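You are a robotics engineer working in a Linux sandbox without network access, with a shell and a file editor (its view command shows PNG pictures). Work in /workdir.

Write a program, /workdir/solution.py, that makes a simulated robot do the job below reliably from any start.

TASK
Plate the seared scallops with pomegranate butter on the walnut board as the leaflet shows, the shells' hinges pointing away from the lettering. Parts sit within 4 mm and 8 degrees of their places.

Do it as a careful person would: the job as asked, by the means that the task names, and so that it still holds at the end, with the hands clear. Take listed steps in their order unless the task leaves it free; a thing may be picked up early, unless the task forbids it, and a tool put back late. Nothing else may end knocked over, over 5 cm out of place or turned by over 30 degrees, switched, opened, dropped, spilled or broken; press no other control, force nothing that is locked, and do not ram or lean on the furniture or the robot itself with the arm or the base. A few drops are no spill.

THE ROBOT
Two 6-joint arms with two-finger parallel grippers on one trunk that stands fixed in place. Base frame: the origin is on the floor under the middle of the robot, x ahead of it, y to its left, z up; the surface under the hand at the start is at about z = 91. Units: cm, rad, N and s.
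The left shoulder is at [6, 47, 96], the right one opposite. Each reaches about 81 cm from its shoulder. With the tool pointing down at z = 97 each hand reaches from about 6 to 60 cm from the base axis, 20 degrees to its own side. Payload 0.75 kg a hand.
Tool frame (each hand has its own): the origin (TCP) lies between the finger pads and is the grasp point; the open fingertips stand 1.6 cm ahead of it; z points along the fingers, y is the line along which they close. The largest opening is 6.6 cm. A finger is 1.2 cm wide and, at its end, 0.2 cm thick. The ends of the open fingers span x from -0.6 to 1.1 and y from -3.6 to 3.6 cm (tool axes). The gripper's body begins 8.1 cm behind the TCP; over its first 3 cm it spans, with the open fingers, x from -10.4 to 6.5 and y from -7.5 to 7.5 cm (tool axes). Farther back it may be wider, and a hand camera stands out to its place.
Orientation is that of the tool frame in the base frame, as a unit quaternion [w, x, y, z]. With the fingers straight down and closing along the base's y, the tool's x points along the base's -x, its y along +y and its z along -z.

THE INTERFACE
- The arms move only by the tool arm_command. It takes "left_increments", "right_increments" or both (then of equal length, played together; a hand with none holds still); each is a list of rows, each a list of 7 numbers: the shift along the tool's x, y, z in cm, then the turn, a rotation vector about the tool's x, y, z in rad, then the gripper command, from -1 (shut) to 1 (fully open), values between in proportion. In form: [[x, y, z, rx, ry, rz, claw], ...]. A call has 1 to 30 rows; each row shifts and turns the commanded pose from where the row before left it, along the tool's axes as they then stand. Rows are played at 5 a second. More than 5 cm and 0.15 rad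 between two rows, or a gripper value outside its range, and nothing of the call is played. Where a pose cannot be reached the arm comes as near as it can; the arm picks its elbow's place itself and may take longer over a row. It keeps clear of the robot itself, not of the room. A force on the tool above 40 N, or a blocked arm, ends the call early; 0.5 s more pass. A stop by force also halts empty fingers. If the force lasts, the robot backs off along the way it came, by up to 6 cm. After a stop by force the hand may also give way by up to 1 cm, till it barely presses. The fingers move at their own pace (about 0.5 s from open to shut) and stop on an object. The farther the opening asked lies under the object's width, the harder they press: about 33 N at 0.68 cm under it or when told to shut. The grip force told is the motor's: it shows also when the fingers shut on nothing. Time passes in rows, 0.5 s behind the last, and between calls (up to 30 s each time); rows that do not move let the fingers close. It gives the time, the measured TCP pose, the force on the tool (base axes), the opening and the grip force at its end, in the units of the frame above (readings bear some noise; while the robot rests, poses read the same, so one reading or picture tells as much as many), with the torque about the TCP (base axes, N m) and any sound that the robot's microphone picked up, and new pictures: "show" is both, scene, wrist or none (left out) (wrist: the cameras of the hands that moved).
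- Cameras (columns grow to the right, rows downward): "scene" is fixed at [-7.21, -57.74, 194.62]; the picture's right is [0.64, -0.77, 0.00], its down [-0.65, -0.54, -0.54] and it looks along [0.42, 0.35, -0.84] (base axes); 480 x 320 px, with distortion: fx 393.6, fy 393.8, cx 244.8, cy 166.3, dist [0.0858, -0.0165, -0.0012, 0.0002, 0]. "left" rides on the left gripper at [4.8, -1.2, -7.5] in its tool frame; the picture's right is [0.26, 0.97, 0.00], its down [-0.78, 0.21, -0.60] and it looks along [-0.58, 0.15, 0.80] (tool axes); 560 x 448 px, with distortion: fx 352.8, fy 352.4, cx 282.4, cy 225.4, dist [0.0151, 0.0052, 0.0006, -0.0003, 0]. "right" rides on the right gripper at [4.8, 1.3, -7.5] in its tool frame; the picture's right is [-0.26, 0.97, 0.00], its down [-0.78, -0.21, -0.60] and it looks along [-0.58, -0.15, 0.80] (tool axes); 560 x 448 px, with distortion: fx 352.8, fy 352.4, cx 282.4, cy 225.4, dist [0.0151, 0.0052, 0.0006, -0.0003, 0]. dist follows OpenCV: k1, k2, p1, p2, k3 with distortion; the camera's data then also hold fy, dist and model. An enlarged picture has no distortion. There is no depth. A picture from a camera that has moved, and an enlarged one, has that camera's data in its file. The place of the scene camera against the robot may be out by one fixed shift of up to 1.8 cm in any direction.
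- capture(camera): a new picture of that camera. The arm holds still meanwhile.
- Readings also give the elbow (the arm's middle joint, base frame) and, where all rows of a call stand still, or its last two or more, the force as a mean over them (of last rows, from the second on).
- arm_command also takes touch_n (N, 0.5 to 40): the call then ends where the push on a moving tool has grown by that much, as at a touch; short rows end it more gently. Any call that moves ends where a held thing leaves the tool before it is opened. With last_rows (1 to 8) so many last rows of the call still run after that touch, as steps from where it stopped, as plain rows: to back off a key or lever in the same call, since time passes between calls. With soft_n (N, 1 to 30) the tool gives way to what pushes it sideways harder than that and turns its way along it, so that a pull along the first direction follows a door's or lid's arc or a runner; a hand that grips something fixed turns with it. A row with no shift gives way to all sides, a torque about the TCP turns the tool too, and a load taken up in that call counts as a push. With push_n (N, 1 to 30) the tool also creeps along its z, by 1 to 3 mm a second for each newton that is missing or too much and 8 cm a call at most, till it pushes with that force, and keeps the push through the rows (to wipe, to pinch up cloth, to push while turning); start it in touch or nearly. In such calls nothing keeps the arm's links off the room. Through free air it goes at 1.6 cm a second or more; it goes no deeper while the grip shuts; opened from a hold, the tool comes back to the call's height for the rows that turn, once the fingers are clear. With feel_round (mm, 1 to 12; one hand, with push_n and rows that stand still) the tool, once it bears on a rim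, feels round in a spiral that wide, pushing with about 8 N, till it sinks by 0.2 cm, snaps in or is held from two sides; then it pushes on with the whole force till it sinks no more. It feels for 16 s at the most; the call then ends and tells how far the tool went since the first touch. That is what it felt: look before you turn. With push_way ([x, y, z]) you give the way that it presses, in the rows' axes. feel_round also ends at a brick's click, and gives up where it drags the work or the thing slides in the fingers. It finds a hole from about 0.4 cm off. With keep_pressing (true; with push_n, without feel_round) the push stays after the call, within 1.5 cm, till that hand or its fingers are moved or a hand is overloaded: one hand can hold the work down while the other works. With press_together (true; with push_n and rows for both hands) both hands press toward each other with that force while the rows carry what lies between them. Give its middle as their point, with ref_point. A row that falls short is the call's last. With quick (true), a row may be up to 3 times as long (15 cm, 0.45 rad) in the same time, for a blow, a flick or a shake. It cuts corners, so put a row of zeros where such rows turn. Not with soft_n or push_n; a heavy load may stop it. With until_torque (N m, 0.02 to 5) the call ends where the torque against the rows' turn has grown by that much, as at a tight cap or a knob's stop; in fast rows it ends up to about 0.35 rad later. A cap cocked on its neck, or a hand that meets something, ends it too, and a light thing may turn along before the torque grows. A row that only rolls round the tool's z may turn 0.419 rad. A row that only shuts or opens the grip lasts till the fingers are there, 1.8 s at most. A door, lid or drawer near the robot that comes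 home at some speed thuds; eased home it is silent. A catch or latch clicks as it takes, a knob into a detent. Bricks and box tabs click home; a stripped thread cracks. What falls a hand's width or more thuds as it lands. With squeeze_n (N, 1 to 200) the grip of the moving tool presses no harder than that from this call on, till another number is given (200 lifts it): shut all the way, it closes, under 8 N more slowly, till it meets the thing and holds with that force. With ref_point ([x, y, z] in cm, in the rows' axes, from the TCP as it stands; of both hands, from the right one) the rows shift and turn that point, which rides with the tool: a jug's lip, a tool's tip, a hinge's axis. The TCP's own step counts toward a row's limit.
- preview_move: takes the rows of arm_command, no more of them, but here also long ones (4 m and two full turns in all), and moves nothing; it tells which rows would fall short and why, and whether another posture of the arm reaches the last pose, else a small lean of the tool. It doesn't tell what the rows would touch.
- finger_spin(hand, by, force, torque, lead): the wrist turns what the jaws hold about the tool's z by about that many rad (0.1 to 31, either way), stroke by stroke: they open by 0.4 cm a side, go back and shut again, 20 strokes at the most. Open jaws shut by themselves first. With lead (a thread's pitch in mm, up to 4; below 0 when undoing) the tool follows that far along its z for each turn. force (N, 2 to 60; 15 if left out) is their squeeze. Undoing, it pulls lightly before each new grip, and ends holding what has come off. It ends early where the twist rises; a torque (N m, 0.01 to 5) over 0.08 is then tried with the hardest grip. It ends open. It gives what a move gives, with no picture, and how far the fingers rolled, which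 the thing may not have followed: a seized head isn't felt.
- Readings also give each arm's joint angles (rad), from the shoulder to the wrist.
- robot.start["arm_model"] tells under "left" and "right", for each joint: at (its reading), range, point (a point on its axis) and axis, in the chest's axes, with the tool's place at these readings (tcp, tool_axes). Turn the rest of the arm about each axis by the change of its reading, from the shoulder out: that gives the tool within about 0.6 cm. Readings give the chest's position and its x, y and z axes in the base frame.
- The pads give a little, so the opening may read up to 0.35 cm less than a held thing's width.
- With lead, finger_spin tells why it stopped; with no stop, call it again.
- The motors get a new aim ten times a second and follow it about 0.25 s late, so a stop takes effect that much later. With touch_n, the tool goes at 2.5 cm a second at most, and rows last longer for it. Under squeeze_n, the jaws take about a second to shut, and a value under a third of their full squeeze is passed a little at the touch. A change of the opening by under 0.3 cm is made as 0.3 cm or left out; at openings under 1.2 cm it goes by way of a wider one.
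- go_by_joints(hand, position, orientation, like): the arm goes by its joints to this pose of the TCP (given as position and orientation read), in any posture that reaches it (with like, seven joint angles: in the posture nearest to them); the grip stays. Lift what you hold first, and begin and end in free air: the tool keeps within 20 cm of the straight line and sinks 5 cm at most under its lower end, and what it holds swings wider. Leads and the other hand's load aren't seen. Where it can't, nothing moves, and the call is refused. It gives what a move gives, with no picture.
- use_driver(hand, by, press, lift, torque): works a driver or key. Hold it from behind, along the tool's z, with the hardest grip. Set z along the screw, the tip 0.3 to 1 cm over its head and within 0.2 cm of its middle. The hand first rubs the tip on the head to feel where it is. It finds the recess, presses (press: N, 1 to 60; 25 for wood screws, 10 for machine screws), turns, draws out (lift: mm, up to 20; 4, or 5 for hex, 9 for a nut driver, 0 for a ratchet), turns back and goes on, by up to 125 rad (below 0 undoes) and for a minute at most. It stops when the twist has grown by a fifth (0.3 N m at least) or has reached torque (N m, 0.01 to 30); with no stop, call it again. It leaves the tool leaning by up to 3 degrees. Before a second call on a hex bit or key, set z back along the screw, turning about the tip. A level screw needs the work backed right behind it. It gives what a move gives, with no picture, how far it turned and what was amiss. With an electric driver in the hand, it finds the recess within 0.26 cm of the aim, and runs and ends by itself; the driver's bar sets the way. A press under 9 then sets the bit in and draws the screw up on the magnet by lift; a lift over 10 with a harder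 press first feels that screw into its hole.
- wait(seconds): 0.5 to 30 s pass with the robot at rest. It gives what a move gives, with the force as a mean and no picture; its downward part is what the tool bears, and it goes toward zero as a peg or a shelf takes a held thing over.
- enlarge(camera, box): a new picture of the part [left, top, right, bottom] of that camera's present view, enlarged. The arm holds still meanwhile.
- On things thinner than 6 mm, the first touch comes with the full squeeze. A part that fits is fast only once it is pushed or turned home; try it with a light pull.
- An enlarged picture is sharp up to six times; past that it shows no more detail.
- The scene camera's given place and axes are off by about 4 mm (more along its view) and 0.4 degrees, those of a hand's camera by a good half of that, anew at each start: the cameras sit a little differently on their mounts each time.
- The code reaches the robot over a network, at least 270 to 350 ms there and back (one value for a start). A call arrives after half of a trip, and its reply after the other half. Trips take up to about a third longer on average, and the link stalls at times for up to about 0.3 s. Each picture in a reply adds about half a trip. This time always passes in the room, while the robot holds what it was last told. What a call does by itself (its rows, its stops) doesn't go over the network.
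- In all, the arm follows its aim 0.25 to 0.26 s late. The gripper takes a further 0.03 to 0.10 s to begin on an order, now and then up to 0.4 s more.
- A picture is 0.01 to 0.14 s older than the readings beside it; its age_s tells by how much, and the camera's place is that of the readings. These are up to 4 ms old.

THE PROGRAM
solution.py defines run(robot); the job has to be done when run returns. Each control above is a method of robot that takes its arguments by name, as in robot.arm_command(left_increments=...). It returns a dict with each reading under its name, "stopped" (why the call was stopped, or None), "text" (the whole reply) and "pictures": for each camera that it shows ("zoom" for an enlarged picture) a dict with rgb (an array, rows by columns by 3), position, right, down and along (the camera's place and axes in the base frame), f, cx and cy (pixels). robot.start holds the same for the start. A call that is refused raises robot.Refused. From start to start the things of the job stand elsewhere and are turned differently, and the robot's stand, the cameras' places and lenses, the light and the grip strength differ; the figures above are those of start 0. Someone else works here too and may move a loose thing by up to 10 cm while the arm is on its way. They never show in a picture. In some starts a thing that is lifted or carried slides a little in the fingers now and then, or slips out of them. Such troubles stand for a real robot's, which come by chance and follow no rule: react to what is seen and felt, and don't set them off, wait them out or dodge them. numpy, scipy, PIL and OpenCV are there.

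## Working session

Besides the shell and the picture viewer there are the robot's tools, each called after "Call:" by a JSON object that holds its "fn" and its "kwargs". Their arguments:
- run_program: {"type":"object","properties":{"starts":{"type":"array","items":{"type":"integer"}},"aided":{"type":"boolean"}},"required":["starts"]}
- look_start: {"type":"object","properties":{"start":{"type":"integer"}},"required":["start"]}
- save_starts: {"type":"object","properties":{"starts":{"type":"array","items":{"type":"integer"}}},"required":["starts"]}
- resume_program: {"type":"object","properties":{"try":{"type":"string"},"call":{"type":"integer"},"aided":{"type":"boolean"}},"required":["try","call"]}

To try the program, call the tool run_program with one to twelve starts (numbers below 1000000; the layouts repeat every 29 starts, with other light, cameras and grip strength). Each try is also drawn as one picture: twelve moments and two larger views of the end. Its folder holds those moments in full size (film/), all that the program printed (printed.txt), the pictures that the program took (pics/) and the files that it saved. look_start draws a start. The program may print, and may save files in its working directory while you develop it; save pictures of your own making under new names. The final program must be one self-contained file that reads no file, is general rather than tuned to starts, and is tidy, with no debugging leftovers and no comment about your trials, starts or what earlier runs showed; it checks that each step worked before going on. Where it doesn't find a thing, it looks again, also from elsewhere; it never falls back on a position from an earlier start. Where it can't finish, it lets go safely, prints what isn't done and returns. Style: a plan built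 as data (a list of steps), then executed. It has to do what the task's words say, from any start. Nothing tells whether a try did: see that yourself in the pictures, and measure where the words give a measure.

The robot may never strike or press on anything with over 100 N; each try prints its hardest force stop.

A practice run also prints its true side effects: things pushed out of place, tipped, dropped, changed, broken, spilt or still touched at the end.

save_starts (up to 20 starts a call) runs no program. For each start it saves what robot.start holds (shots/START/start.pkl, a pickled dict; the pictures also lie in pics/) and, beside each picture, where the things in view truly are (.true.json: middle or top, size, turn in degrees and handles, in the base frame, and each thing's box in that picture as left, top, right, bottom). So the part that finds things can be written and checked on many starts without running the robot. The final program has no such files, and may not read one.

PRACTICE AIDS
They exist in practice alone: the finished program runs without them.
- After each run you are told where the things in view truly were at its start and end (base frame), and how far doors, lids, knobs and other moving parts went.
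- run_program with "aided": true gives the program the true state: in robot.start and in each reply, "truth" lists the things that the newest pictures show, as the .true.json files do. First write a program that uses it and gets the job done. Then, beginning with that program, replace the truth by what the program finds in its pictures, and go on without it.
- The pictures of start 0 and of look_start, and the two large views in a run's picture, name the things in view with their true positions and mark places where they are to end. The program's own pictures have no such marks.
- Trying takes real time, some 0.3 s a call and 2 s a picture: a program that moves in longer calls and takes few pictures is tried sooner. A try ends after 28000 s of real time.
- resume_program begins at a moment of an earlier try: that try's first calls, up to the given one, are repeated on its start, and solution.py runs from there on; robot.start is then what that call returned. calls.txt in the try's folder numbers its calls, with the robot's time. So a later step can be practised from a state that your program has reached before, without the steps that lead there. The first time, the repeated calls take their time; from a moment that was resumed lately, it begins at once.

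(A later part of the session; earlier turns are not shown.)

```bash
cd /workdir && cat src/10_geometry.py src/20_views.py src/30_calibrate.py
```

```text
"""Plate three scallops in shells, with butter, jelly and lemon, on the walnut board.

The arms calibrate themselves on the pattern of the counter, survey it with the hand cameras, and
then work through PLAN. Each part is found anew before it is taken, measured in the fingers before
it is set down, and measured again where it lies. Lengths are in cm.
"""
import itertools
from collections import Counter
from contextlib import suppress
from dataclasses import dataclass

import cv2
import numpy as np
from scipy import ndimage
from scipy.ndimage import gaussian_filter1d
from scipy.spatial import ConvexHull
from scipy.spatial.distance import cdist
from scipy.spatial.transform import Rotation

TABLE = 91.0
HANDS = ("left", "right")
OPEN = 6.6
UP = np.array([0.0, 0.0, 1.0])


class Trouble(Exception):
    """A step did not work out."""


# ---------------------------------------------------------------- poses

def rot_x(a):
    c, s = np.cos(a), np.sin(a)
    return np.array([[1.0, 0, 0], [0, c, -s], [0, s, c]])


def rot_y(a):
    c, s = np.cos(a), np.sin(a)
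    return np.array([[c, 0, s], [0, 1.0, 0], [-s, 0, c]])


def rot_z(a):
    c, s = np.cos(a), np.sin(a)
    return np.array([[c, -s, 0], [s, c, 0], [0, 0, 1.0]])


def rot(vector):
    return cv2.Rodrigues(np.asarray(vector, float))[0]


def rotvec(matrix):
    return Rotation.from_matrix(matrix).as_rotvec()


def wrap(a):
    return (a + np.pi) % (2 * np.pi) - np.pi


def pose(position=(0, 0, 0), rotation=None):
    T = np.eye(4)
    T[:3, 3] = position
    if rotation is not None:
        T[:3, :3] = rotation
    return T


def inv(T):
    return pose(-T[:3, :3].T @ T[:3, 3], T[:3, :3].T)


def apply(T, points):
    return np.asarray(points, float) @ T[:3, :3].T + T[:3, 3]


def shifted(T, shift):
    return pose(T[:3, 3] + shift, T[:3, :3])


def flat(x, y, z, yaw=0.0):
    return pose((x, y, z), rot_z(yaw))


def yaw_of(T):
    return np.arctan2(T[1, 0] - T[0, 1], T[0, 0] + T[1, 1])


def tilt_of(T):
    return np.arccos(np.clip(T[2, 2], -1, 1))


def levelled(T):
    return flat(*T[:3, 3], yaw_of(T))


def apart(A, B):
    """Distance between two poses, seen from above."""
    return np.linalg.norm(A[:2, 3] - B[:2, 3])


def pointing(heading, tilt=0.0, lean=0.0):
    """Tool axes with the fingers down and the camera facing the heading (all in degrees).

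    The tilt swings the fingers toward the heading, the lean swings them to the left of it.
    """
    heading, tilt, lean = np.radians([heading, tilt, lean])
    return rot_z(heading) @ rot_x(lean) @ rot_y(-tilt) @ np.diag([-1.0, 1.0, -1.0])


def ring(radius, z, count=48):
    a = np.arange(count) * 2 * np.pi / count
    return np.stack([radius * np.cos(a), radius * np.sin(a), np.full(count, float(z))], 1)


# ---------------------------------------------------------------- kinematics

SHOULDER = {"left": np.array([6.0, 47.0, 96.0]), "right": np.array([6.0, -47.0, 96.0])}
UPPER_ARM, FOREARM, HAND = np.hypot(30.0, 6.0), 30.0, 20.0
ELBOW_BEND = np.arctan2(6.0, 30.0)
REACH = 59.3


def joints_for(hand, T):
    """Joint angles of the ideal arm for a tool pose; beyond its reach the arm is taken as straight."""
    wrist = T[:3, 3] - HAND * T[:3, 2] - SHOULDER[hand]
    span = np.clip(np.linalg.norm(wrist), 5.0, UPPER_ARM + FOREARM - 1e-6)
    rise = np.arccos((UPPER_ARM ** 2 + span ** 2 - FOREARM ** 2) / (2 * UPPER_ARM * span))
    bend = np.arccos((span ** 2 - UPPER_ARM ** 2 - FOREARM ** 2) / (2 * UPPER_ARM * FOREARM))
    waist = np.arctan2(wrist[1], wrist[0])
    shoulder = np.arctan2(np.hypot(wrist[0], wrist[1]), wrist[2]) - rise - ELBOW_BEND
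    elbow = bend + ELBOW_BEND
    M = (rot_z(waist) @ rot_y(shoulder + elbow)).T @ T[:3, :3]
    return np.array([waist, shoulder, elbow, np.arctan2(M[1, 2], M[0, 2]),
                     np.arccos(np.clip(M[2, 2], -1, 1)), np.arctan2(M[2, 1], -M[2, 0])])


def links(hand, q):
    """Elbow, wrist and tool pose of the ideal arm."""
    waist = rot_z(q[0])
    forearm = waist @ rot_y(q[1] + q[2])
    elbow = SHOULDER[hand] + UPPER_ARM * (waist @ rot_y(q[1] + ELBOW_BEND))[:, 2]
    wrist = elbow + FOREARM * forearm[:, 2]
    R = forearm @ rot_z(q[3]) @ rot_y(q[4]) @ rot_z(q[5])
    return elbow, wrist, pose(wrist + HAND * R[:, 2], R)


def reachable(hand, T, reach=REACH):
    if not 25.0 < np.linalg.norm(T[:3, 3] - HAND * T[:3, 2] - SHOULDER[hand]) < reach:
        return False
    q = joints_for(hand, T)
    return abs(q[0]) < 1.9 and abs(q[3]) < 1.2 and 0.45 < q[4] < 2.12 and abs(q[5]) < 2.95


def weight_on(q):
    """How hard the arm's weight pulls at each joint, in arbitrary units."""
    forearm = np.sin(q[1] + q[2])
    hand = forearm * np.cos(q[4]) + np.cos(q[1] + q[2]) * np.sin(q[4]) * np.cos(q[3])
    return np.array([0, np.sin(q[1] + ELBOW_BEND) + 0.6 * forearm + 0.15 * hand, forearm + 0.25 * hand,
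                     -forearm * np.sin(q[3]) * np.sin(q[4]), hand, 0])


class Calibration:
    """How an arm truly stands when its motors read certain angles."""

    # joint zeros, sag under the arm's weight, place and tilt of the foot, place and turn of the tool
    SPREAD = np.r_[np.radians([2, 2, 2, 3, 3, 3]), np.radians([0.3] * 4), 0.3, 0.3, 0.5,
                   np.radians([0.5, 0.5]), [0.06] * 3, np.radians([0.25] * 3)]

    def __init__(self, hand, values=None):
        self.hand = hand
        self.values = v = np.zeros(len(self.SPREAD)) if values is None else values
        self.foot = pose(SHOULDER[hand] + v[10:13], rot([v[13], v[14], 0])) @ pose(-SHOULDER[hand])
        self.play = pose(v[15:18], rot(v[18:21]))

    def error(self, q):
        return self.values[:6] + np.r_[0, self.values[6:10], 0] * weight_on(q)

    def tool(self, q):
        return self.foot @ links(self.hand, q + self.error(q))[2] @ self.play

    def joints(self, T):
        q = joints_for(self.hand, inv(self.foot) @ T @ inv(self.play))
        return q - self.error(q - self.error(q))


# ---------------------------------------------------------------- pictures

# Corners of a finger in tool axes, with y counted outward from its pad.
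BLADE = np.array([[0.84, 0, 1.6], [0.84, 0.28, 1.6], [-0.12, 0, 1.6], [-0.12, 0.28, 1.6],
                  [1.83, 2.09, -3.0], [-2.27, 0.59, -4.5], [2.05, 0.55, -4.0], [2.05, 2.5, -4.0],
                  [-2.27, 2.5, -4.5]])
KNUCKLE = np.array([[x, y, z] for y in (0.4, 2.6)
                    for x, z in ((2.0, -3.8), (2.7, -4.5), (2.85, -5.1), (2.4, -6.4), (-3.2, -7.0), (-2.3, -4.6))])


def both_fingers(corners, width):
    return [(corners + [0, width / 2, 0]) * [1, side, 1] for side in (-1, 1)]


def camera_pose(picture):
    u, _, vt = np.linalg.svd(np.array([picture["right"], picture["down"], picture["along"]], float).T)
    return pose(picture["position"], u @ vt)


def tool_pose(reply, hand):
    w, x, y, z = reply[hand + "_orientation"]
    return pose(reply[hand + "_position"], Rotation.from_quat([x, y, z, w]).as_matrix())


def sample(image, uv):
    uv = np.asarray(uv, np.float32)
    return cv2.remap(image, uv[..., 0], uv[..., 1], cv2.INTER_LINEAR, borderMode=cv2.BORDER_REPLICATE)


class Eye:
    """The camera of a hand: where the readings put it on the tool, and where it truly sits."""

    def __init__(self, hand, reply):
        self.hand = hand
        self.mount = inv(tool_pose(reply, hand)) @ camera_pose(reply["pictures"][hand])
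        self.seat = self.mount
        self.calibration = Calibration(hand)
        self.counter = np.array([150.0, 120.0, 90.0])


class View:
    """A picture of a hand's camera, freed of distortion."""

    def __init__(self, eye, reply):
        picture = reply["pictures"][eye.hand]
        self.eye, self.hand, self.width = eye, eye.hand, reply[eye.hand + "_width"]
        self.K = np.array([[picture["f"], 0, picture["cx"]],
                           [0, picture.get("fy", picture["f"]), picture["cy"]], [0, 0, 1.0]])
        self.size = picture["rgb"].shape[1::-1]
        maps = cv2.initUndistortRectifyMap(self.K, np.array(picture.get("dist", np.zeros(5)), float), None,
                                           self.K, self.size, cv2.CV_32FC1)
        self.rgb = cv2.remap(picture["rgb"], *maps, cv2.INTER_CUBIC, borderMode=cv2.BORDER_REPLICATE)
        self.framed = (maps[0] > 2) & (maps[0] < self.size[0] - 3) & (maps[1] > 2) & (maps[1] < self.size[1] - 3)
        self.camera_read, self.tool_read = camera_pose(picture), tool_pose(reply, eye.hand)
        self.settle()

    def settle(self):
        """Work out from where the picture was taken, and which of its pixels the fingers leave free."""
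        self.q = joints_for(self.hand, self.camera_read @ inv(self.eye.mount))
        self.tool = self.eye.calibration.tool(self.q)
        self.camera = self.tool @ self.eye.seat
        fingers = both_fingers(BLADE, self.width) + both_fingers(KNUCKLE, self.width)
        self.free = self.framed & ~self.covered([apply(self.tool, part) for part in fingers], 4)

    def pixels(self, seen):
        """Pixels of points given in the camera's axes."""
        return (seen / np.maximum(seen[..., 2:], 0.3)) @ self.K[:2].T

    def project(self, points):
        return self.pixels(apply(inv(self.camera), points))

    def rays(self, uv):
        """Directions of pixels in the camera's axes."""
        uv = np.asarray(uv, float)
        return np.concatenate([uv, np.ones_like(uv[..., :1])], -1) @ np.linalg.inv(self.K).T

    def hit(self, uv, z):
        return on_level(self.camera, self.rays(uv), z)

    def covered(self, pieces, margin=0):
        """Pixels that convex pieces cover."""
        mask = np.zeros(self.size[::-1], np.uint8)
        for piece in pieces:
            seen = apply(inv(self.camera), piece)
            front, back = seen[seen[:, 2] > 1], seen[seen[:, 2] <= 1]
            if not len(front):
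                continue
            cuts = front[:, None] + (back - front[:, None]) * (front[:, None, 2:] - 1) / (front[:, None, 2:] - back[:, 2:])
            hull = cv2.convexHull(self.pixels(np.r_[front, cuts.reshape(-1, 3)]).round().astype(np.int32))
            cv2.fillConvexPoly(mask, hull, 1)
            if margin:
                cv2.polylines(mask, [hull], True, 1, 2 * margin)
        return mask > 0

    def tints(self):
        """Redness, blueness and brightness of each pixel against the counter, as logarithms."""
        r, g, b = np.moveaxis(np.log((cv2.GaussianBlur(self.rgb.astype(np.float32), (0, 0), 0.8) + 4)
                                     / (self.eye.counter + 4).astype(np.float32)), -1, 0)
        return r - g, b - g, (r + g + b) / 3

    def from_above(self, image, corner, step, shape):
        """An image of this view laid on a level grid whose rows run along x."""
        E = inv(self.camera)
        H = self.K @ np.stack([E[:3, 1] * step, E[:3, 0] * step, apply(E, corner)], 1)
        return cv2.warpPerspective(image, H, shape[::-1], flags=cv2.INTER_LINEAR | cv2.WARP_INVERSE_MAP)

    def shows(self, uv, mask=None):
        u, v = np.moveaxis(np.round(uv).astype(int), -1, 0)
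        inside = (u >= 0) & (v >= 0) & (u < self.size[0]) & (v < self.size[1])
        return inside & (self.free if mask is None else mask)[np.where(inside, v, 0), np.where(inside, u, 0)]


def on_level(camera, rays, z):
    d = rays @ camera[:3, :3].T
    return camera[:3, 3] + d * (z - camera[2, 3]) / np.minimum(d[..., 2:], -1e-3)


def level_grid(x, y, z, step):
    """Points of a level rectangle as a picture whose rows run along x."""
    return np.stack(np.broadcast_arrays(np.arange(*x, step)[:, None], np.arange(*y, step)[None, :], z), -1)


def gauss_newton(residuals, values, spread, widths):
    """Robust least squares with a prior of the given spread; outliers lose weight beyond each width in turn."""
    values, spread = np.array(values, float), np.asarray(spread, float)
    for width in widths:
        r = residuals(values)
        J = np.stack([(residuals(values + 1e-4 * step) - r) * 1e4 for step in np.diag(spread)], 1)
        weight = 1 / (1 + (r / width) ** 2)
        H = J.T @ (J * weight[:, None]) + np.eye(len(values))
        values = values - spread * np.linalg.solve(H, J.T @ (weight * r) + values / spread)
    return values


# ---------------------------------------------------------------- calibration

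def seat_camera(eye, views):
    """Find how the camera sits against the open fingers, which stand out dark in the mean of many pictures."""
    mounts = np.array([inv(view.tool_read) @ view.camera_read for view in views])
    eye.mount = pose(mounts[:, :3, 3].mean(0), Rotation.from_matrix(mounts[:, :3, :3]).mean().as_matrix())
    mean = np.mean([np.minimum(view.rgb.max(2), 170) for view in views], 0).astype(np.float32)
    view, shift = views[0], np.zeros(3)
    fingers = both_fingers(BLADE, np.median([view.width for view in views]))
    edges = [(f[a] + (f[b] - f[a]) * np.linspace(*span)[:, None], f.mean(0)) for f in fingers
             for a, b, span in ((1, 4, (0.03, 0.5, 14)), (0, 2, (0.25, 0.75, 6)), (2, 5, (0.05, 0.65, 14)))]

    def project(points, shift):
        return view.pixels(apply(inv(shifted(eye.mount, shift)), points))

    for reach in (30, 20, 10, 5, 3):
        points, found, normals = [], [], []
        for line, middle in edges:
            uv = project(line, shift)
            normal = (uv[-1] - uv[0])[::-1] * [1, -1] / np.linalg.norm(uv[-1] - uv[0])
            normal *= np.sign(normal @ (uv[0] - project(middle, shift)))
            steps = np.arange(-reach, reach + 0.1, 0.25)
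            rise = gaussian_filter1d(sample(mean, uv[:, None] + steps[:, None] * normal), 4, order=1)
            good = (rise.max(1) > 1.5) & view.shows(uv, view.framed)
            points += list(line[good])
            found += list((uv + steps[rise.argmax(1), None] * normal)[good])
            normals += [normal] * int(good.sum())
        if len(points) < 30:
            raise Trouble(f"the {eye.hand} fingers do not show in the pictures")
        shift = gauss_newton(lambda s: ((project(points, s) - found) * normals).sum(1), shift,
                             [0.3] * 3, [reach, reach / 2, reach / 4])
    eye.seat = shifted(eye.mount, shift)


def counter_features(view, step=0.06):
    """Spots of the counter's pattern, looked for in the picture as it would be from straight above."""
    x, y, z = view.camera[:3, 3]
    span = 1.7 * (z - TABLE)
    grid = level_grid((x - span, x + span), (y - span, y + span), TABLE, step)
    uv = view.project(grid)
    mask = view.shows(uv) & (np.hypot(grid[..., 0] - x, grid[..., 1] - y) < span)
    left, top, width, height = cv2.boundingRect(mask.astype(np.uint8))
    if min(width, height) < 40:
        return np.zeros((0, 3)), None
    box = np.s_[top:top + height, left:left + width]
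    grey = sample(cv2.cvtColor(view.rgb, cv2.COLOR_RGB2GRAY), uv[box])
    spots, codes = cv2.SIFT_create(2500, contrastThreshold=0.015).detectAndCompute(
        grey, cv2.erode(mask[box].astype(np.uint8), np.ones((9, 9))))
    places = grid[top, left] + step * np.array([[s.pt[1], s.pt[0], 0] for s in spots]).reshape(-1, 3)
    return view.rays(view.project(places)), codes


def shared_spots(a, b, slack):
    """Rays of two views that point at the same spots of one level surface."""
    (rays_a, codes_a), (rays_b, codes_b) = a.features, b.features
    if min(len(rays_a), len(rays_b)) < 15:
        return None
    at_a, at_b = (on_level(v.camera, rays, TABLE)[:, :2] for v, rays in ((a, rays_a), (b, rays_b)))
    near = cdist(at_a, at_b) < slack
    if near.any(1).sum() < 15:
        return None
    pairs = np.array([(m[0].queryIdx, m[0].trainIdx)
                      for m in cv2.BFMatcher().knnMatch(codes_a, codes_b, 2, mask=near.astype(np.uint8))
                      if len(m) == 2 and m[0].distance < 0.7 * m[1].distance])
    if len(pairs) < 14:
        return None
    H, agree = cv2.findHomography(at_a[pairs[:, 0]], at_b[pairs[:, 1]], cv2.RANSAC, 0.08)
    if H is None or agree.sum() < 14:
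        return None
    pairs = pairs[agree.ravel() > 0]
    pairs = pairs[np.linspace(0, len(pairs) - 1, min(len(pairs), 40)).astype(int)]
    return rays_a[pairs[:, 0]], rays_b[pairs[:, 1]]


class Calibrator:
    """Fits the errors of both arms so that all their pictures agree on the patterns of the counter and the board."""

    LEVELS = TABLE + np.array([0.0, 2.0])

    def __init__(self, eyes):
        self.eyes, self.views, self.pairs, self.rays = eyes, [], [], []

    def add(self, view):
        view.features = counter_features(view)
        for i, other in enumerate(self.views):
            shared = shared_spots(other, view, 4.0)
            if shared:
                self.pairs.append((i, len(self.views)))
                self.rays.append(np.stack(shared, 1))
        self.views.append(view)

    def solve(self):
        if sum(map(len, self.rays)) < 200:
            raise Trouble("the counter shows too little pattern to calibrate the arms")
        pair = np.repeat(np.arange(len(self.pairs)), [len(rays) for rays in self.rays])
        index, rays = np.array(self.pairs)[pair], np.concatenate(self.rays)

        def gaps(values, z):
            arms = {hand: Calibration(hand, v) for hand, v in zip(HANDS, values.reshape(2, -1))}
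            cameras = np.array([arms[v.hand].tool(v.q) @ v.eye.seat for v in self.views])[index]
            d = np.einsum("nkij,nkj->nki", cameras[..., :3, :3], rays)
            height = cameras[..., 2:3, 3] - np.reshape(z, (-1, 1, 1))
            at = cameras[..., :2, 3] - d[..., :2] * height / d[..., 2:]
            return (at[:, 0] - at[:, 1]) / (0.006 * height.mean(1))

        values, z, used = np.zeros(2 * len(Calibration.SPREAD)), TABLE, np.ones(len(pair), bool)
        for width in (30, 15, 8, 4, 2, 2, 1, 1, 1, 0.5, 0.5, 0.4, 0.3, 0.3):
            values = gauss_newton(lambda v: gaps(v, z)[used].ravel(), values, np.tile(Calibration.SPREAD, 2), [width])
            if width < 8:
                misfit = np.array([ndimage.median(np.linalg.norm(gaps(values, level), axis=1), pair, range(len(self.pairs)))
                                   for level in self.LEVELS])
                z, used = self.LEVELS[misfit.argmin(0)][pair], (misfit.min(0) < 3 * width)[pair]
            if used.mean() < 0.4:
                raise Trouble("the arms could not be calibrated")
        for hand, v in zip(HANDS, values.reshape(2, -1)):
            self.eyes[hand].calibration = Calibration(hand, v)
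        for view in self.views:
            view.settle()
        self.debug = z, used, misfit
        on_counter = (used & (z == TABLE))[:, None]
        for eye in self.eyes.values():
            colours = [sample(cv2.blur(view.rgb, (15, 15)), view.pixels(rays[(index == i) & on_counter])[None])[0]
                       for i, view in enumerate(self.views) if view.eye is eye and ((index == i) & on_counter).any()]
            if colours:
                eye.counter = np.median(np.concatenate(colours), 0)
```

```bash
cd /workdir && cat src/35_things.py src/40_finding.py
```

```text
# ---------------------------------------------------------------- what the things look like

def above(x, level, softness):
    return np.clip((x - level) / softness + 0.5, 0, 1)


def white(view):
    red, blue, light = view.tints()
    return above(-red, 0.08, 0.08) * above(blue, 0.08, 0.1) * above(light, 0.15, 0.3)


def pink(view):
    red, blue, light = view.tints()
    return above(red + 0.65 * blue, 0.11, 0.1) * above(blue, 0.285, 0.07)


def butter(view):
    return pink(view) * above(view.tints()[2], -0.35, 0.3)


def jelly(view):
    red, blue, light = view.tints()
    return above(red + 0.65 * blue, 0.22, 0.1) * above(blue, 0.18, 0.1) * above(-light, 0.1, 0.3)


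def seared(view):
    red, blue, light = view.tints()
    return above(red + 0.35 * blue, 0.24, 0.12) * above(-blue, -0.24, 0.08)


def yellow(view):
    red, blue, light = view.tints()
    return above(-red - 0.65 * blue, 0.12, 0.1)


def lemony(view):
    return np.maximum(yellow(view), 0.7 * above(view.rgb[..., 1].astype(np.float32), 245, 15))


def wood(view):
    red, blue, light = view.tints()
    return above(red + 0.65 * blue, 0.06, 0.06) * above(-red - 0.65 * blue, -0.22, 0.06) * above(-blue, -0.26, 0.06)


def grey(view):
    red, blue, light = view.tints()
    return above(-red, 0.1, 0.08) * above(blue, 0.16, 0.1)


def slaty(view):
    return grey(view) * above(-view.tints()[2], -0.15, 0.2)


def steely(view):
    return np.maximum(grey(view), seared(view))


def paper(view):
    red, blue, light = view.tints()
    return above(-red, 0.06, 0.06) * above(light, -0.7, 0.2)


def granite(view):
    """Tan and speckled."""
    red, blue, light = view.tints()
    speckle = cv2.blur(np.abs(cv2.GaussianBlur(light, (0, 0), 0.8) - cv2.GaussianBlur(light, (0, 0), 2.5)), (7, 7))
    return above(speckle, 0.012, 0.012) * above(-np.abs(red + 0.65 * blue), -0.08, 0.06) * above(light, -0.8, 0.3)


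def blue_level(view):
    return np.sqrt(view.rgb[..., 2] / np.float32(255)) * 2.5


def green_level(view):
    return np.sqrt(view.rgb[..., 1] / np.float32(255)) * 2.5


def pink_levels(view):
    """Three ways in which butter stands out: pale, unlike green, and bluer than brown."""
    red, green, blue = np.moveaxis(cv2.GaussianBlur(view.rgb.astype(np.float32), (0, 0), 0.7), -1, 0)
    total = red + green + blue + 40
    return np.dstack([np.sqrt(np.maximum(red + 0.7 * blue - 0.7 * green, 1) / 255) * 2.5,
                      2.5 * (red + blue - 2 * green) / total, 4 * (blue - green) / total])


def crust_level(view):
    """Dark and red, with the highlights filled in."""
    red, green, _ = np.moveaxis(cv2.GaussianBlur(view.rgb.astype(np.float32), (0, 0), 0.8), -1, 0)
    return cv2.morphologyEx(1.5 * (red - green) / (red + 12) - 0.6 * blue_level(view), cv2.MORPH_CLOSE,
                            cv2.getStructuringElement(cv2.MORPH_ELLIPSE, (9, 9)))


def level(corners, z):
    corners = np.asarray(corners, float)
    return np.c_[corners, np.full(len(corners), float(z))]


def rectangle(length, width, z=0.0):
    return level([(a * length / 2, b * width / 2) for a, b in ((1, 1), (-1, 1), (-1, -1), (1, -1))], z)


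def turned(*profile):
    """Points on a round body, from (radius, height) pairs."""
    return np.concatenate([ring(radius, z) for radius, z in profile])


def box(x, y, z):
    return np.array(list(itertools.product(x, y, z)), float)


def block(length, width, height):
    return box((-length / 2, length / 2), (-width / 2, width / 2), (0, height))


@dataclass
class Edge:
    """The outline of convex points: its kind's signal falls (way 1), rises (-1) or changes (0) across it going outward."""
    points: np.ndarray
    way: int = 1
    skirt: float = 0.0     # a side this deep hangs from the outline and blurs it where it faces the camera
    lowest: float = -1.0   # the outline is lost in shadow below this height


@dataclass(eq=False)
class Kind:
    """A sort of thing. Its origin is the middle of its underside."""
    name: str
    solids: list           # convex sets of points
    face: list             # polygons of the face that shows from above
    colour: callable       # how much each pixel looks like that face
    signal: callable = None
    edges: list = ()
    turns: tuple = (0,)    # yaws in degrees that are tried in a search
    marks: list = ()       # further (weight, polygon) in which its colour counts for or against it
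    feet: tuple = (0.0,)   # how far over the counter it may stand
    steady: float = 4.0    # a measured tilt of fewer degrees is noise

    def __post_init__(self):
        points = np.concatenate(self.solids)
        self.height, self.radius = points[:, 2].max(), np.linalg.norm(points[:, :2], axis=1).max()
        self.round = len(self.turns) == 1
        self.foot = np.mean([foot for foot in self.feet if foot < 1])


SHELL_RIM = np.array([(3.65 * np.cos(a), 3.65 * np.sin(a)) for a in np.radians(np.arange(-90, 16, 7.5))]
                     + [(3.18, 1.48), (2.54, 2.07), (1.5, 2.95)])
SHELL_RIM = np.concatenate([SHELL_RIM, SHELL_RIM[:0:-1] * [-1, 1]])
HINGE = np.array([(1.49, 2.95), (1.86, 4.22), (-1.86, 4.22), (-1.49, 2.95)])
RECESSES = {"shell 1": (-14.31, 0.58, 1.73), "shell 2": (-5.59, 0.58, 1.73), "shell 3": (3.13, 0.58, 1.73),
            "jelly cup": (10.63, 2.21, 2.14), "lemon half": (15.62, -2.19, 1.73)}
SEATS = {site: (u, v, 1.4) for site, (u, v, _) in RECESSES.items()}
SHELL_SITES = ("shell 1", "shell 2", "shell 3")
LETTERING = rectangle(23.5, 0.6, 2.0) + [-5.6, -4.5, 0]
ALONG = tuple(side + turn for side in (-90, 90) for turn in np.arange(-15, 15.1, 1.5))

SHELL = Kind("shell", [np.r_[level(SHELL_RIM, 2.4), level(SHELL_RIM, 2.05), ring(1.6, 0)],
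                       np.r_[level(HINGE, 2.4), level(HINGE, 2.05)]],
             [level(SHELL_RIM, 2.35), level(HINGE, 2.35)], white, blue_level,
             [Edge(level(SHELL_RIM, 2.33), skirt=0.4), Edge(level(HINGE, 2.4), skirt=0.35)],
             turns=tuple(range(0, 360, 10)), feet=(0, 1.4, 2))
SCALLOP_BODY = turned((1.6, 0), (1.8, 0.5), (1.88, 1.3), (1.9, 2.0), (1.86, 2.35), (1.7, 2.55), (1.2, 2.6))
SCALLOP = Kind("scallop", [SCALLOP_BODY], [ring(1.75, 2.4)], seared, crust_level,
               [Edge(SCALLOP_BODY, lowest=0.9)], feet=(0, 0.4, 2.5), steady=15)
PAT_BODY = turned((1.16, 0), (1.16, 1.2))
PAT = Kind("butter pat", [PAT_BODY], [ring(1.15, 1.1)], butter, pink_levels,
           [Edge(ring(1.14, 1.17), skirt=0.05), Edge(PAT_BODY)], feet=(0, 0.7, 2, 3.3, 5.1), steady=12)
CUP = Kind("jelly cup", [turned((2.0, 0), (2.2, 3.7))], [ring(1.6, 3.1)], jelly, green_level,
           [Edge(ring(2.2, 3.7), skirt=0.05), Edge(ring(1.93, 3.7), way=-1)], feet=(0, 1.4, 2))
LEMON = Kind("lemon half", [turned((0.9, 0), (1.6, 0.7), (2.15, 1.7), (2.35, 2.7), (2.33, 3.0))],
             [ring(2.3, 2.95)], lemony, green_level, [Edge(ring(2.33, 3.0), skirt=0.05)], feet=(0, 1.4, 2))
BOARD = Kind("board", [block(38, 11.5, 2)], [rectangle(38, 11.5, 2)], wood, green_level,
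             [Edge(rectangle(37.94, 11.44, 2), way=0, skirt=0.1)]
             + [Edge(ring(r, 1.89) + [u, v, 0], way=-1) for u, v, r in RECESSES.values()],
             turns=ALONG, marks=[(-1.0, LETTERING), (1.0, LETTERING + [0, 1.2, 0])])
TRAY = Kind("tray", [block(23, 8, 0.9)], [rectangle(23, 8, 0.8)], steely, turns=ALONG[:len(ALONG) // 2])
SLATE = Kind("slate", [block(17, 6, 0.7)], [rectangle(17, 6, 0.7)], slaty, turns=ALONG[:len(ALONG) // 2])
# The leaflet's origin is its near left corner; its panel leans back from the near edge.
LEAFLET = Kind("leaflet", [box((0, 0.7), (0, -42), (0, 30.6)) @ rot_y(np.radians(30)).T, box((0, 19.3), (0, -42), (0, 0.2))],
               [level([(0, 0), (19.3, 0), (19.3, -20), (0, -20)], 0.1)], paper, turns=tuple(range(-12, 13, 2)),
               marks=[(1.0, level([(3, -3), (17, -3), (17, -15), (3, -15)], 0))]
               + [(0.6 * d, level([(0, 0), (0, -10), (d, -10), (d, -d), (17, -d), (17, 0)], 0)) for d in (1, -1)])
# The rail's origin lies on its foot, abreast of the leaflet's left edge. Its further solids leave room to
# what stands behind it: the jug, the bread box and the back row.
RAIL = Kind("rail", [box((x, 100), (-150, y), (0, height))
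                     for x, y, height in ((0, 150, 8), (2.5, 12, 15), (5.8, 55, 19.5), (15, 150, 30))],
            [np.linspace((0, -10, 0), (0, 110, 0), 30)], None, green_level,
            [Edge(level([(0, -10), (100, -10), (100, 130), (0, 130)], 0), way=-1)], turns=ALONG)
KINDS = (RAIL, LEAFLET, BOARD, TRAY, SLATE, SHELL, SCALLOP, PAT, CUP, LEMON)


@dataclass(eq=False)
class Thing:
    kind: Kind
    pose: np.ndarray
    role: str = None       # the place in the plan that it fills

    def solids(self, T=None):
        return [apply(self.pose if T is None else T, solid) for solid in self.kind.solids]


# ---------------------------------------------------------------- finding and measuring

STANDING = np.array([1.0, 1.0, 0.002, 0.001, 0.001, 0.3])
LOOSE = np.array([1.0, 1.0, 0.5, 0.3, 0.3, 0.3])
CAMERA_SLACK, SIZE_SLACK = 0.06, 0.03


@dataclass
class Fit:
    pose: np.ndarray
    share: float = 0.0     # how much of the outline in sight was found where the pose has it
    count: int = 0         # how many points of it were in sight


def outline_points(view, edge, T):
    """Points of an edge that make its outline in a view, and the outline's normals there."""
    seen = apply(inv(view.camera) @ T, edge.points)
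    if seen[:, 2].max() < 2:
        return np.zeros((0, 3)), np.zeros((0, 2))
    if np.ptp(edge.points[:, 2]) > 0:
        corners = edge.points[cv2.convexHull(view.pixels(seen).astype(np.float32), returnPoints=False).ravel()]
    else:
        corners = edge.points
    corners = np.r_[corners, corners[:1]]
    run = np.r_[0, np.cumsum(np.linalg.norm(np.diff(corners, axis=0), axis=1))]
    at = np.arange(0.1, run[-1], 0.22 if run[-1] < 40 else 0.5)
    before, points, after = (np.stack([np.interp((at + d) % run[-1], run, c) for c in corners.T], 1) for d in (-0.05, 0, 0.05))
    uv = [view.project(apply(T, p)) for p in (before, points, after, points + 0.05 * (points - corners.mean(0)))]
    normals = (uv[2] - uv[0])[:, ::-1] * [1, -1]
    normals *= (np.sign((normals * (uv[3] - uv[1])).sum(1)) / (np.linalg.norm(normals, axis=1) + 1e-9))[:, None]
    keep = (points[:, 2] > edge.lowest) & (apply(inv(view.camera) @ T, points)[:, 2] > 2)
    return points[keep], normals[keep]


def trace(view, signal, clear, edge, siblings, T, reach):
    """Seek an edge across its outline within a reach; gives its points, where they were found, normals, weights."""
    points, normals = outline_points(view, edge, T)
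    world = apply(T, points)
    uv = view.project(world)
    distance = np.linalg.norm(world - view.camera[:3, 3], axis=1)
    keep = view.shows(uv, clear) & view.shows(uv + 3 * normals, clear) & view.shows(uv - 3 * normals, clear)
    keep &= view.camera[2, 3] - world[:, 2] > np.where(distance < 16, 0.1, 0.35) * distance
    if siblings:
        keep &= ~view.shows(uv + 3 * normals, view.covered([apply(T, other.points) for other in siblings]))
    if not keep.any():
        return None
    points, normals, world, uv, distance = points[keep], normals[keep], world[keep], uv[keep], distance[keep]
    span = max(2.0, reach * view.K[0, 0] / np.median(distance))
    steps = np.arange(-span - 3, span + 3.1, 0.5)
    lines = uv[:, None] + steps[:, None] * normals[:, None]
    fall = -gaussian_filter1d(np.atleast_3d(sample(signal, lines)), 2.0 + span / 10, axis=1, order=1) * (5 + span / 4)
    fall = (fall * edge.way if edge.way else np.abs(fall)).max(2) * view.shows(lines, clear)
    best = np.argmax(fall[:, 1:-1] * np.exp(-0.5 * (steps[1:-1] / span) ** 2), 1) + 1
    left, peak, right = (fall[np.arange(len(best)), best + k] for k in (-1, 0, 1))
    offset = steps[best] + 0.5 * np.clip(0.5 * (left - right) / np.minimum(left - 2 * peak + right, -1e-6), -1, 1)
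    skirt = np.maximum(((view.project(world - edge.skirt * T[:3, 2]) - uv) * normals).sum(1), 0)
    noise = 0.6 + skirt + 0.015 * view.K[0, 0] / distance
    return points, uv + (offset - skirt / 2)[:, None] * normals, normals, np.clip(peak / 0.12 - 0.3, 0, 1) / noise


def measure(kind, guess, views, spread=STANDING, others=(), reaches=(0.6, 0.3, 0.15, 0.1)):
    """Fit a kind's outline to pictures, starting from a guess of its pose that may be off by the spread."""
    middle = apply(guess, [0, 0, kind.height / 2])
    sights = []
    for view in views:
        if not view.shows(view.project(apply(guess, np.concatenate(kind.face + [e.points for e in kind.edges])))).any():
            continue
        clear = view.free & ~view.covered([s for thing in others if hides(thing, view, middle, kind) for s in thing.solids()], 3)
        sights.append((view, kind.signal(view), clear))
    starts = [np.zeros(6)]
    if kind is PAT and spread[3] > 0.2:
        starts += [np.r_[0, 0, 0.15, 0.45 * axis] for axis in ring(1, 0, 6)]
    return max((fit_outline(kind, guess, sights, start, spread, reaches) for start in starts), key=lambda fit: fit.share)


def fit_outline(kind, guess, sights, start, spread, reaches):
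    """Besides the pose, each picture gets a shift of its own: its camera's place is unsure, and so is the thing's size."""
    middle = apply(guess, [0, 0, kind.height / 2])
    rays = [middle - view.camera[:3, 3] for view, _, _ in sights]
    slacks = [CAMERA_SLACK * np.eye(3) + SIZE_SLACK / kind.radius * np.outer(ray, ray) / np.linalg.norm(ray) for ray in rays]
    values = np.r_[start, np.zeros(3 * len(sights))]
    spread = np.r_[spread[:5], 1e-4 if kind.round else spread[5], np.ones(3 * len(sights))]

    def posed(values):
        T = pose(middle + values[:3], rot(values[3:5] @ np.eye(3)[:2]) @ rot_z(values[5])) @ pose(-middle) @ guess
        return T, [shifted(T, slack @ shift) for slack, shift in zip(slacks, values[6:].reshape(-1, 3))]

    fit = Fit(guess)
    for reach in reaches:
        traces = []
        for i, ((view, signal, clear), T) in enumerate(zip(sights, posed(values)[1])):
            found = [trace(view, signal, clear, edge, [e for e in kind.edges if e is not edge and kind is SHELL], T, reach)
                     for edge in kind.edges]
            if any(found):
                traces.append((i, view, *map(np.concatenate, zip(*filter(None, found)))))
        if not traces:
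            return Fit(guess)
        weights = np.concatenate([t[-1] for t in traces])

        def gaps(values):
            poses = posed(values)[1]
            return np.concatenate([((view.project(apply(poses[i], points)) - found) * normals).sum(1)
                                   for i, view, points, found, normals, _ in traces])

        width = max(1.0, 12 * reach)
        values = gauss_newton(lambda v: 0.5 * gaps(v) * weights, values, spread, [width / 2, width / 3, width / 4])
        close = (weights > 0.05) & (np.abs(gaps(values)) * weights.clip(0.4) < 1.3)
        fit = Fit(posed(values)[0], close.mean(), len(close))
        fit.traces, fit.close = traces, close
    return fit


def measure_at_rest(kind, guess, views, spread, others, reaches):
    """Like measure, but a thing that seems about level is taken to be so, and to stand on a floor that is near."""
    fit = measure(kind, guess, views, spread, others, reaches)
    if tilt_of(fit.pose) > np.radians(kind.steady):
        return fit
    x, y, z = apply(fit.pose, UP * kind.height * 0.8) - UP * kind.height * 0.8
    floor = min((TABLE + foot for foot in kind.feet), key=lambda floor: abs(floor - z))
    level_pose = flat(x, y, floor if abs(floor - z) < 0.3 else z, yaw_of(fit.pose))
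    return measure(kind, level_pose, views, STANDING, others, (0.2, 0.12, 0.1))


def likeness(kind, T, view, others=()):
    """How much of the face of a kind at a pose has its colour, as far as it is in sight."""
    middle = apply(T, [0, 0, kind.height / 2])
    face = view.covered([apply(T, polygon) for polygon in kind.face]) & view.free
    face &= ~view.covered([solid for thing in others if hides(thing, view, middle, kind) for solid in thing.solids()], 3)
    return kind.colour(view)[face].mean() if face.sum() > 200 else np.nan


def hides(thing, view, point, kind):
    """Whether a thing may stand between a camera and a thing of some kind at a point."""
    top = thing.pose[2, 3] + thing.kind.height
    if thing.kind is RAIL or (top < point[2] + kind.height / 4 and kind is not RAIL):
        return False
    if thing.kind is SHELL and np.linalg.norm(thing.pose[:2, 3] - point[:2]) < 2:
        return False
    if kind in (BOARD, RAIL) or top > point[2] + kind.height / 2 + 0.5:
        return True
    return np.linalg.norm(thing.pose[:2, 3] - view.camera[:2, 3]) < np.linalg.norm(point[:2] - view.camera[:2, 3])


class Map:
    """A level grid over the counter."""

    def __init__(self, x=(15, 70), y=(-50, 80), step=0.2):
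        self.step, self.grid = step, level_grid(x, y, TABLE, step)
        self.shape = self.grid.shape[:2]

    def survey(self, views, colour, z, blockers=()):
        """The mean of a colour over the views at a height, and how well each cell is seen."""
        total, seen = np.zeros(self.shape, np.float32), np.zeros(self.shape, np.float32)
        corner = np.r_[self.grid[0, 0, :2], z]
        for view in views:
            drop = view.camera[2, 3] - z
            steep = drop ** 2 / (((self.grid[..., :2] - view.camera[:2, 3]) ** 2).sum(-1) + drop ** 2)
            clear = view.free & ~view.covered([solid for thing in blockers for solid in thing.solids()], 2)
            weight = view.from_above(clear.astype(np.float32), corner, self.step, self.shape) * np.clip(steep - 0.2, 0, 0.4)
            total += weight * view.from_above(cv2.blur(colour(view), (3, 3)), corner, self.step, self.shape)
            seen += weight
        return total / (seen + 1e-3), np.minimum(seen / 0.1, 1)

    def stencil(self, polygons, yaw):
        half = int(np.ceil((np.linalg.norm(np.concatenate(polygons)[:, :2], axis=1).max() + 2) / self.step))
        mask = np.zeros((2 * half + 1,) * 2, np.uint8)
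        cells = [(polygon @ rot_z(yaw).T)[:, 1::-1] / self.step + half for polygon in polygons]
        return cv2.fillPoly(mask, [np.round(c * 16).astype(np.int32) for c in cells], 1, shift=4)

    def spot(self, kind, views, z, allowed, blockers=(), count=8):
        """The likeliest poses, as (score, pose), of a kind that stands at a height."""
        look, seen = self.survey(views, kind.colour, z + kind.face[0][0, 2], blockers)
        best, yaws = np.full(self.shape, -1.0), np.zeros(self.shape)

        disc = cv2.getStructuringElement(cv2.MORPH_ELLIPSE, (2 * round(1.0 / self.step) + 1,) * 2)

        before_rail = seen * (self.grid[..., 0] < self.grid[allowed][:, 0].max() - 2)

        def mean(mask, unseen, seen=seen):
            mask = mask.astype(np.float32) / mask.sum()
            weighed, weight = (cv2.filter2D(m, -1, mask, borderType=cv2.BORDER_CONSTANT) for m in (look * seen, seen))
            return (weighed + 0.08 * unseen) / (weight + 0.08)

        for yaw in np.radians(kind.turns):
            inside = self.stencil(kind.face, yaw)
            score = (mean(inside, 0.0) + mean(inside - cv2.erode(inside, disc), 0.0)) / 2
            score -= mean(cv2.dilate(inside, disc) - inside, 0.3, before_rail if kind is BOARD else seen)
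            for weight, polygon in kind.marks:
                score += weight * mean(self.stencil([polygon], yaw), 0.3)
            yaws[score > best] = yaw
            best = np.maximum(best, score)
        best[~allowed] = -1
        found = []
        for _ in range(count):
            cell = np.unravel_index(best.argmax(), self.shape)
            if best[cell] < 0.1:
                break
            found.append((best[cell], flat(*self.grid[cell][:2], z, yaws[cell])))
            best[np.linalg.norm(self.grid - self.grid[cell], axis=-1) < min(kind.radius * 1.3, 5)] = -1
        return found

    def inside(self, thing, margin=0.0):
        mask = np.zeros(self.shape, np.uint8)
        for solid in thing.solids():
            hull = cv2.convexHull(np.round((solid[:, 1::-1] - self.grid[0, 0, 1::-1]) / self.step).astype(np.int32))
            cv2.fillConvexPoly(mask, hull, 1)
            if margin:
                cv2.polylines(mask, [hull], True, 1, 2 * round(margin / self.step))
        return mask > 0

    def counter_edges(self, views):
        """Where the counter begins, and where the rail stands on it."""
        look, seen = self.survey(views, granite, TABLE)
        rows = (look * seen).sum(1) / (seen.sum(1) + 20)
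        fall = -gaussian_filter1d(rows, 2.0, order=1)
        depth = round(COUNTER_DEPTH / self.step)
        near = np.argmax(fall[depth:] - fall[:-depth])
        far = near + depth - 5 + np.argmax(fall[near + depth - 5:near + depth + 6])
        return self.grid[near, 0, 0], self.grid[far, 0, 0]


COUNTER_DEPTH = 29.0
```

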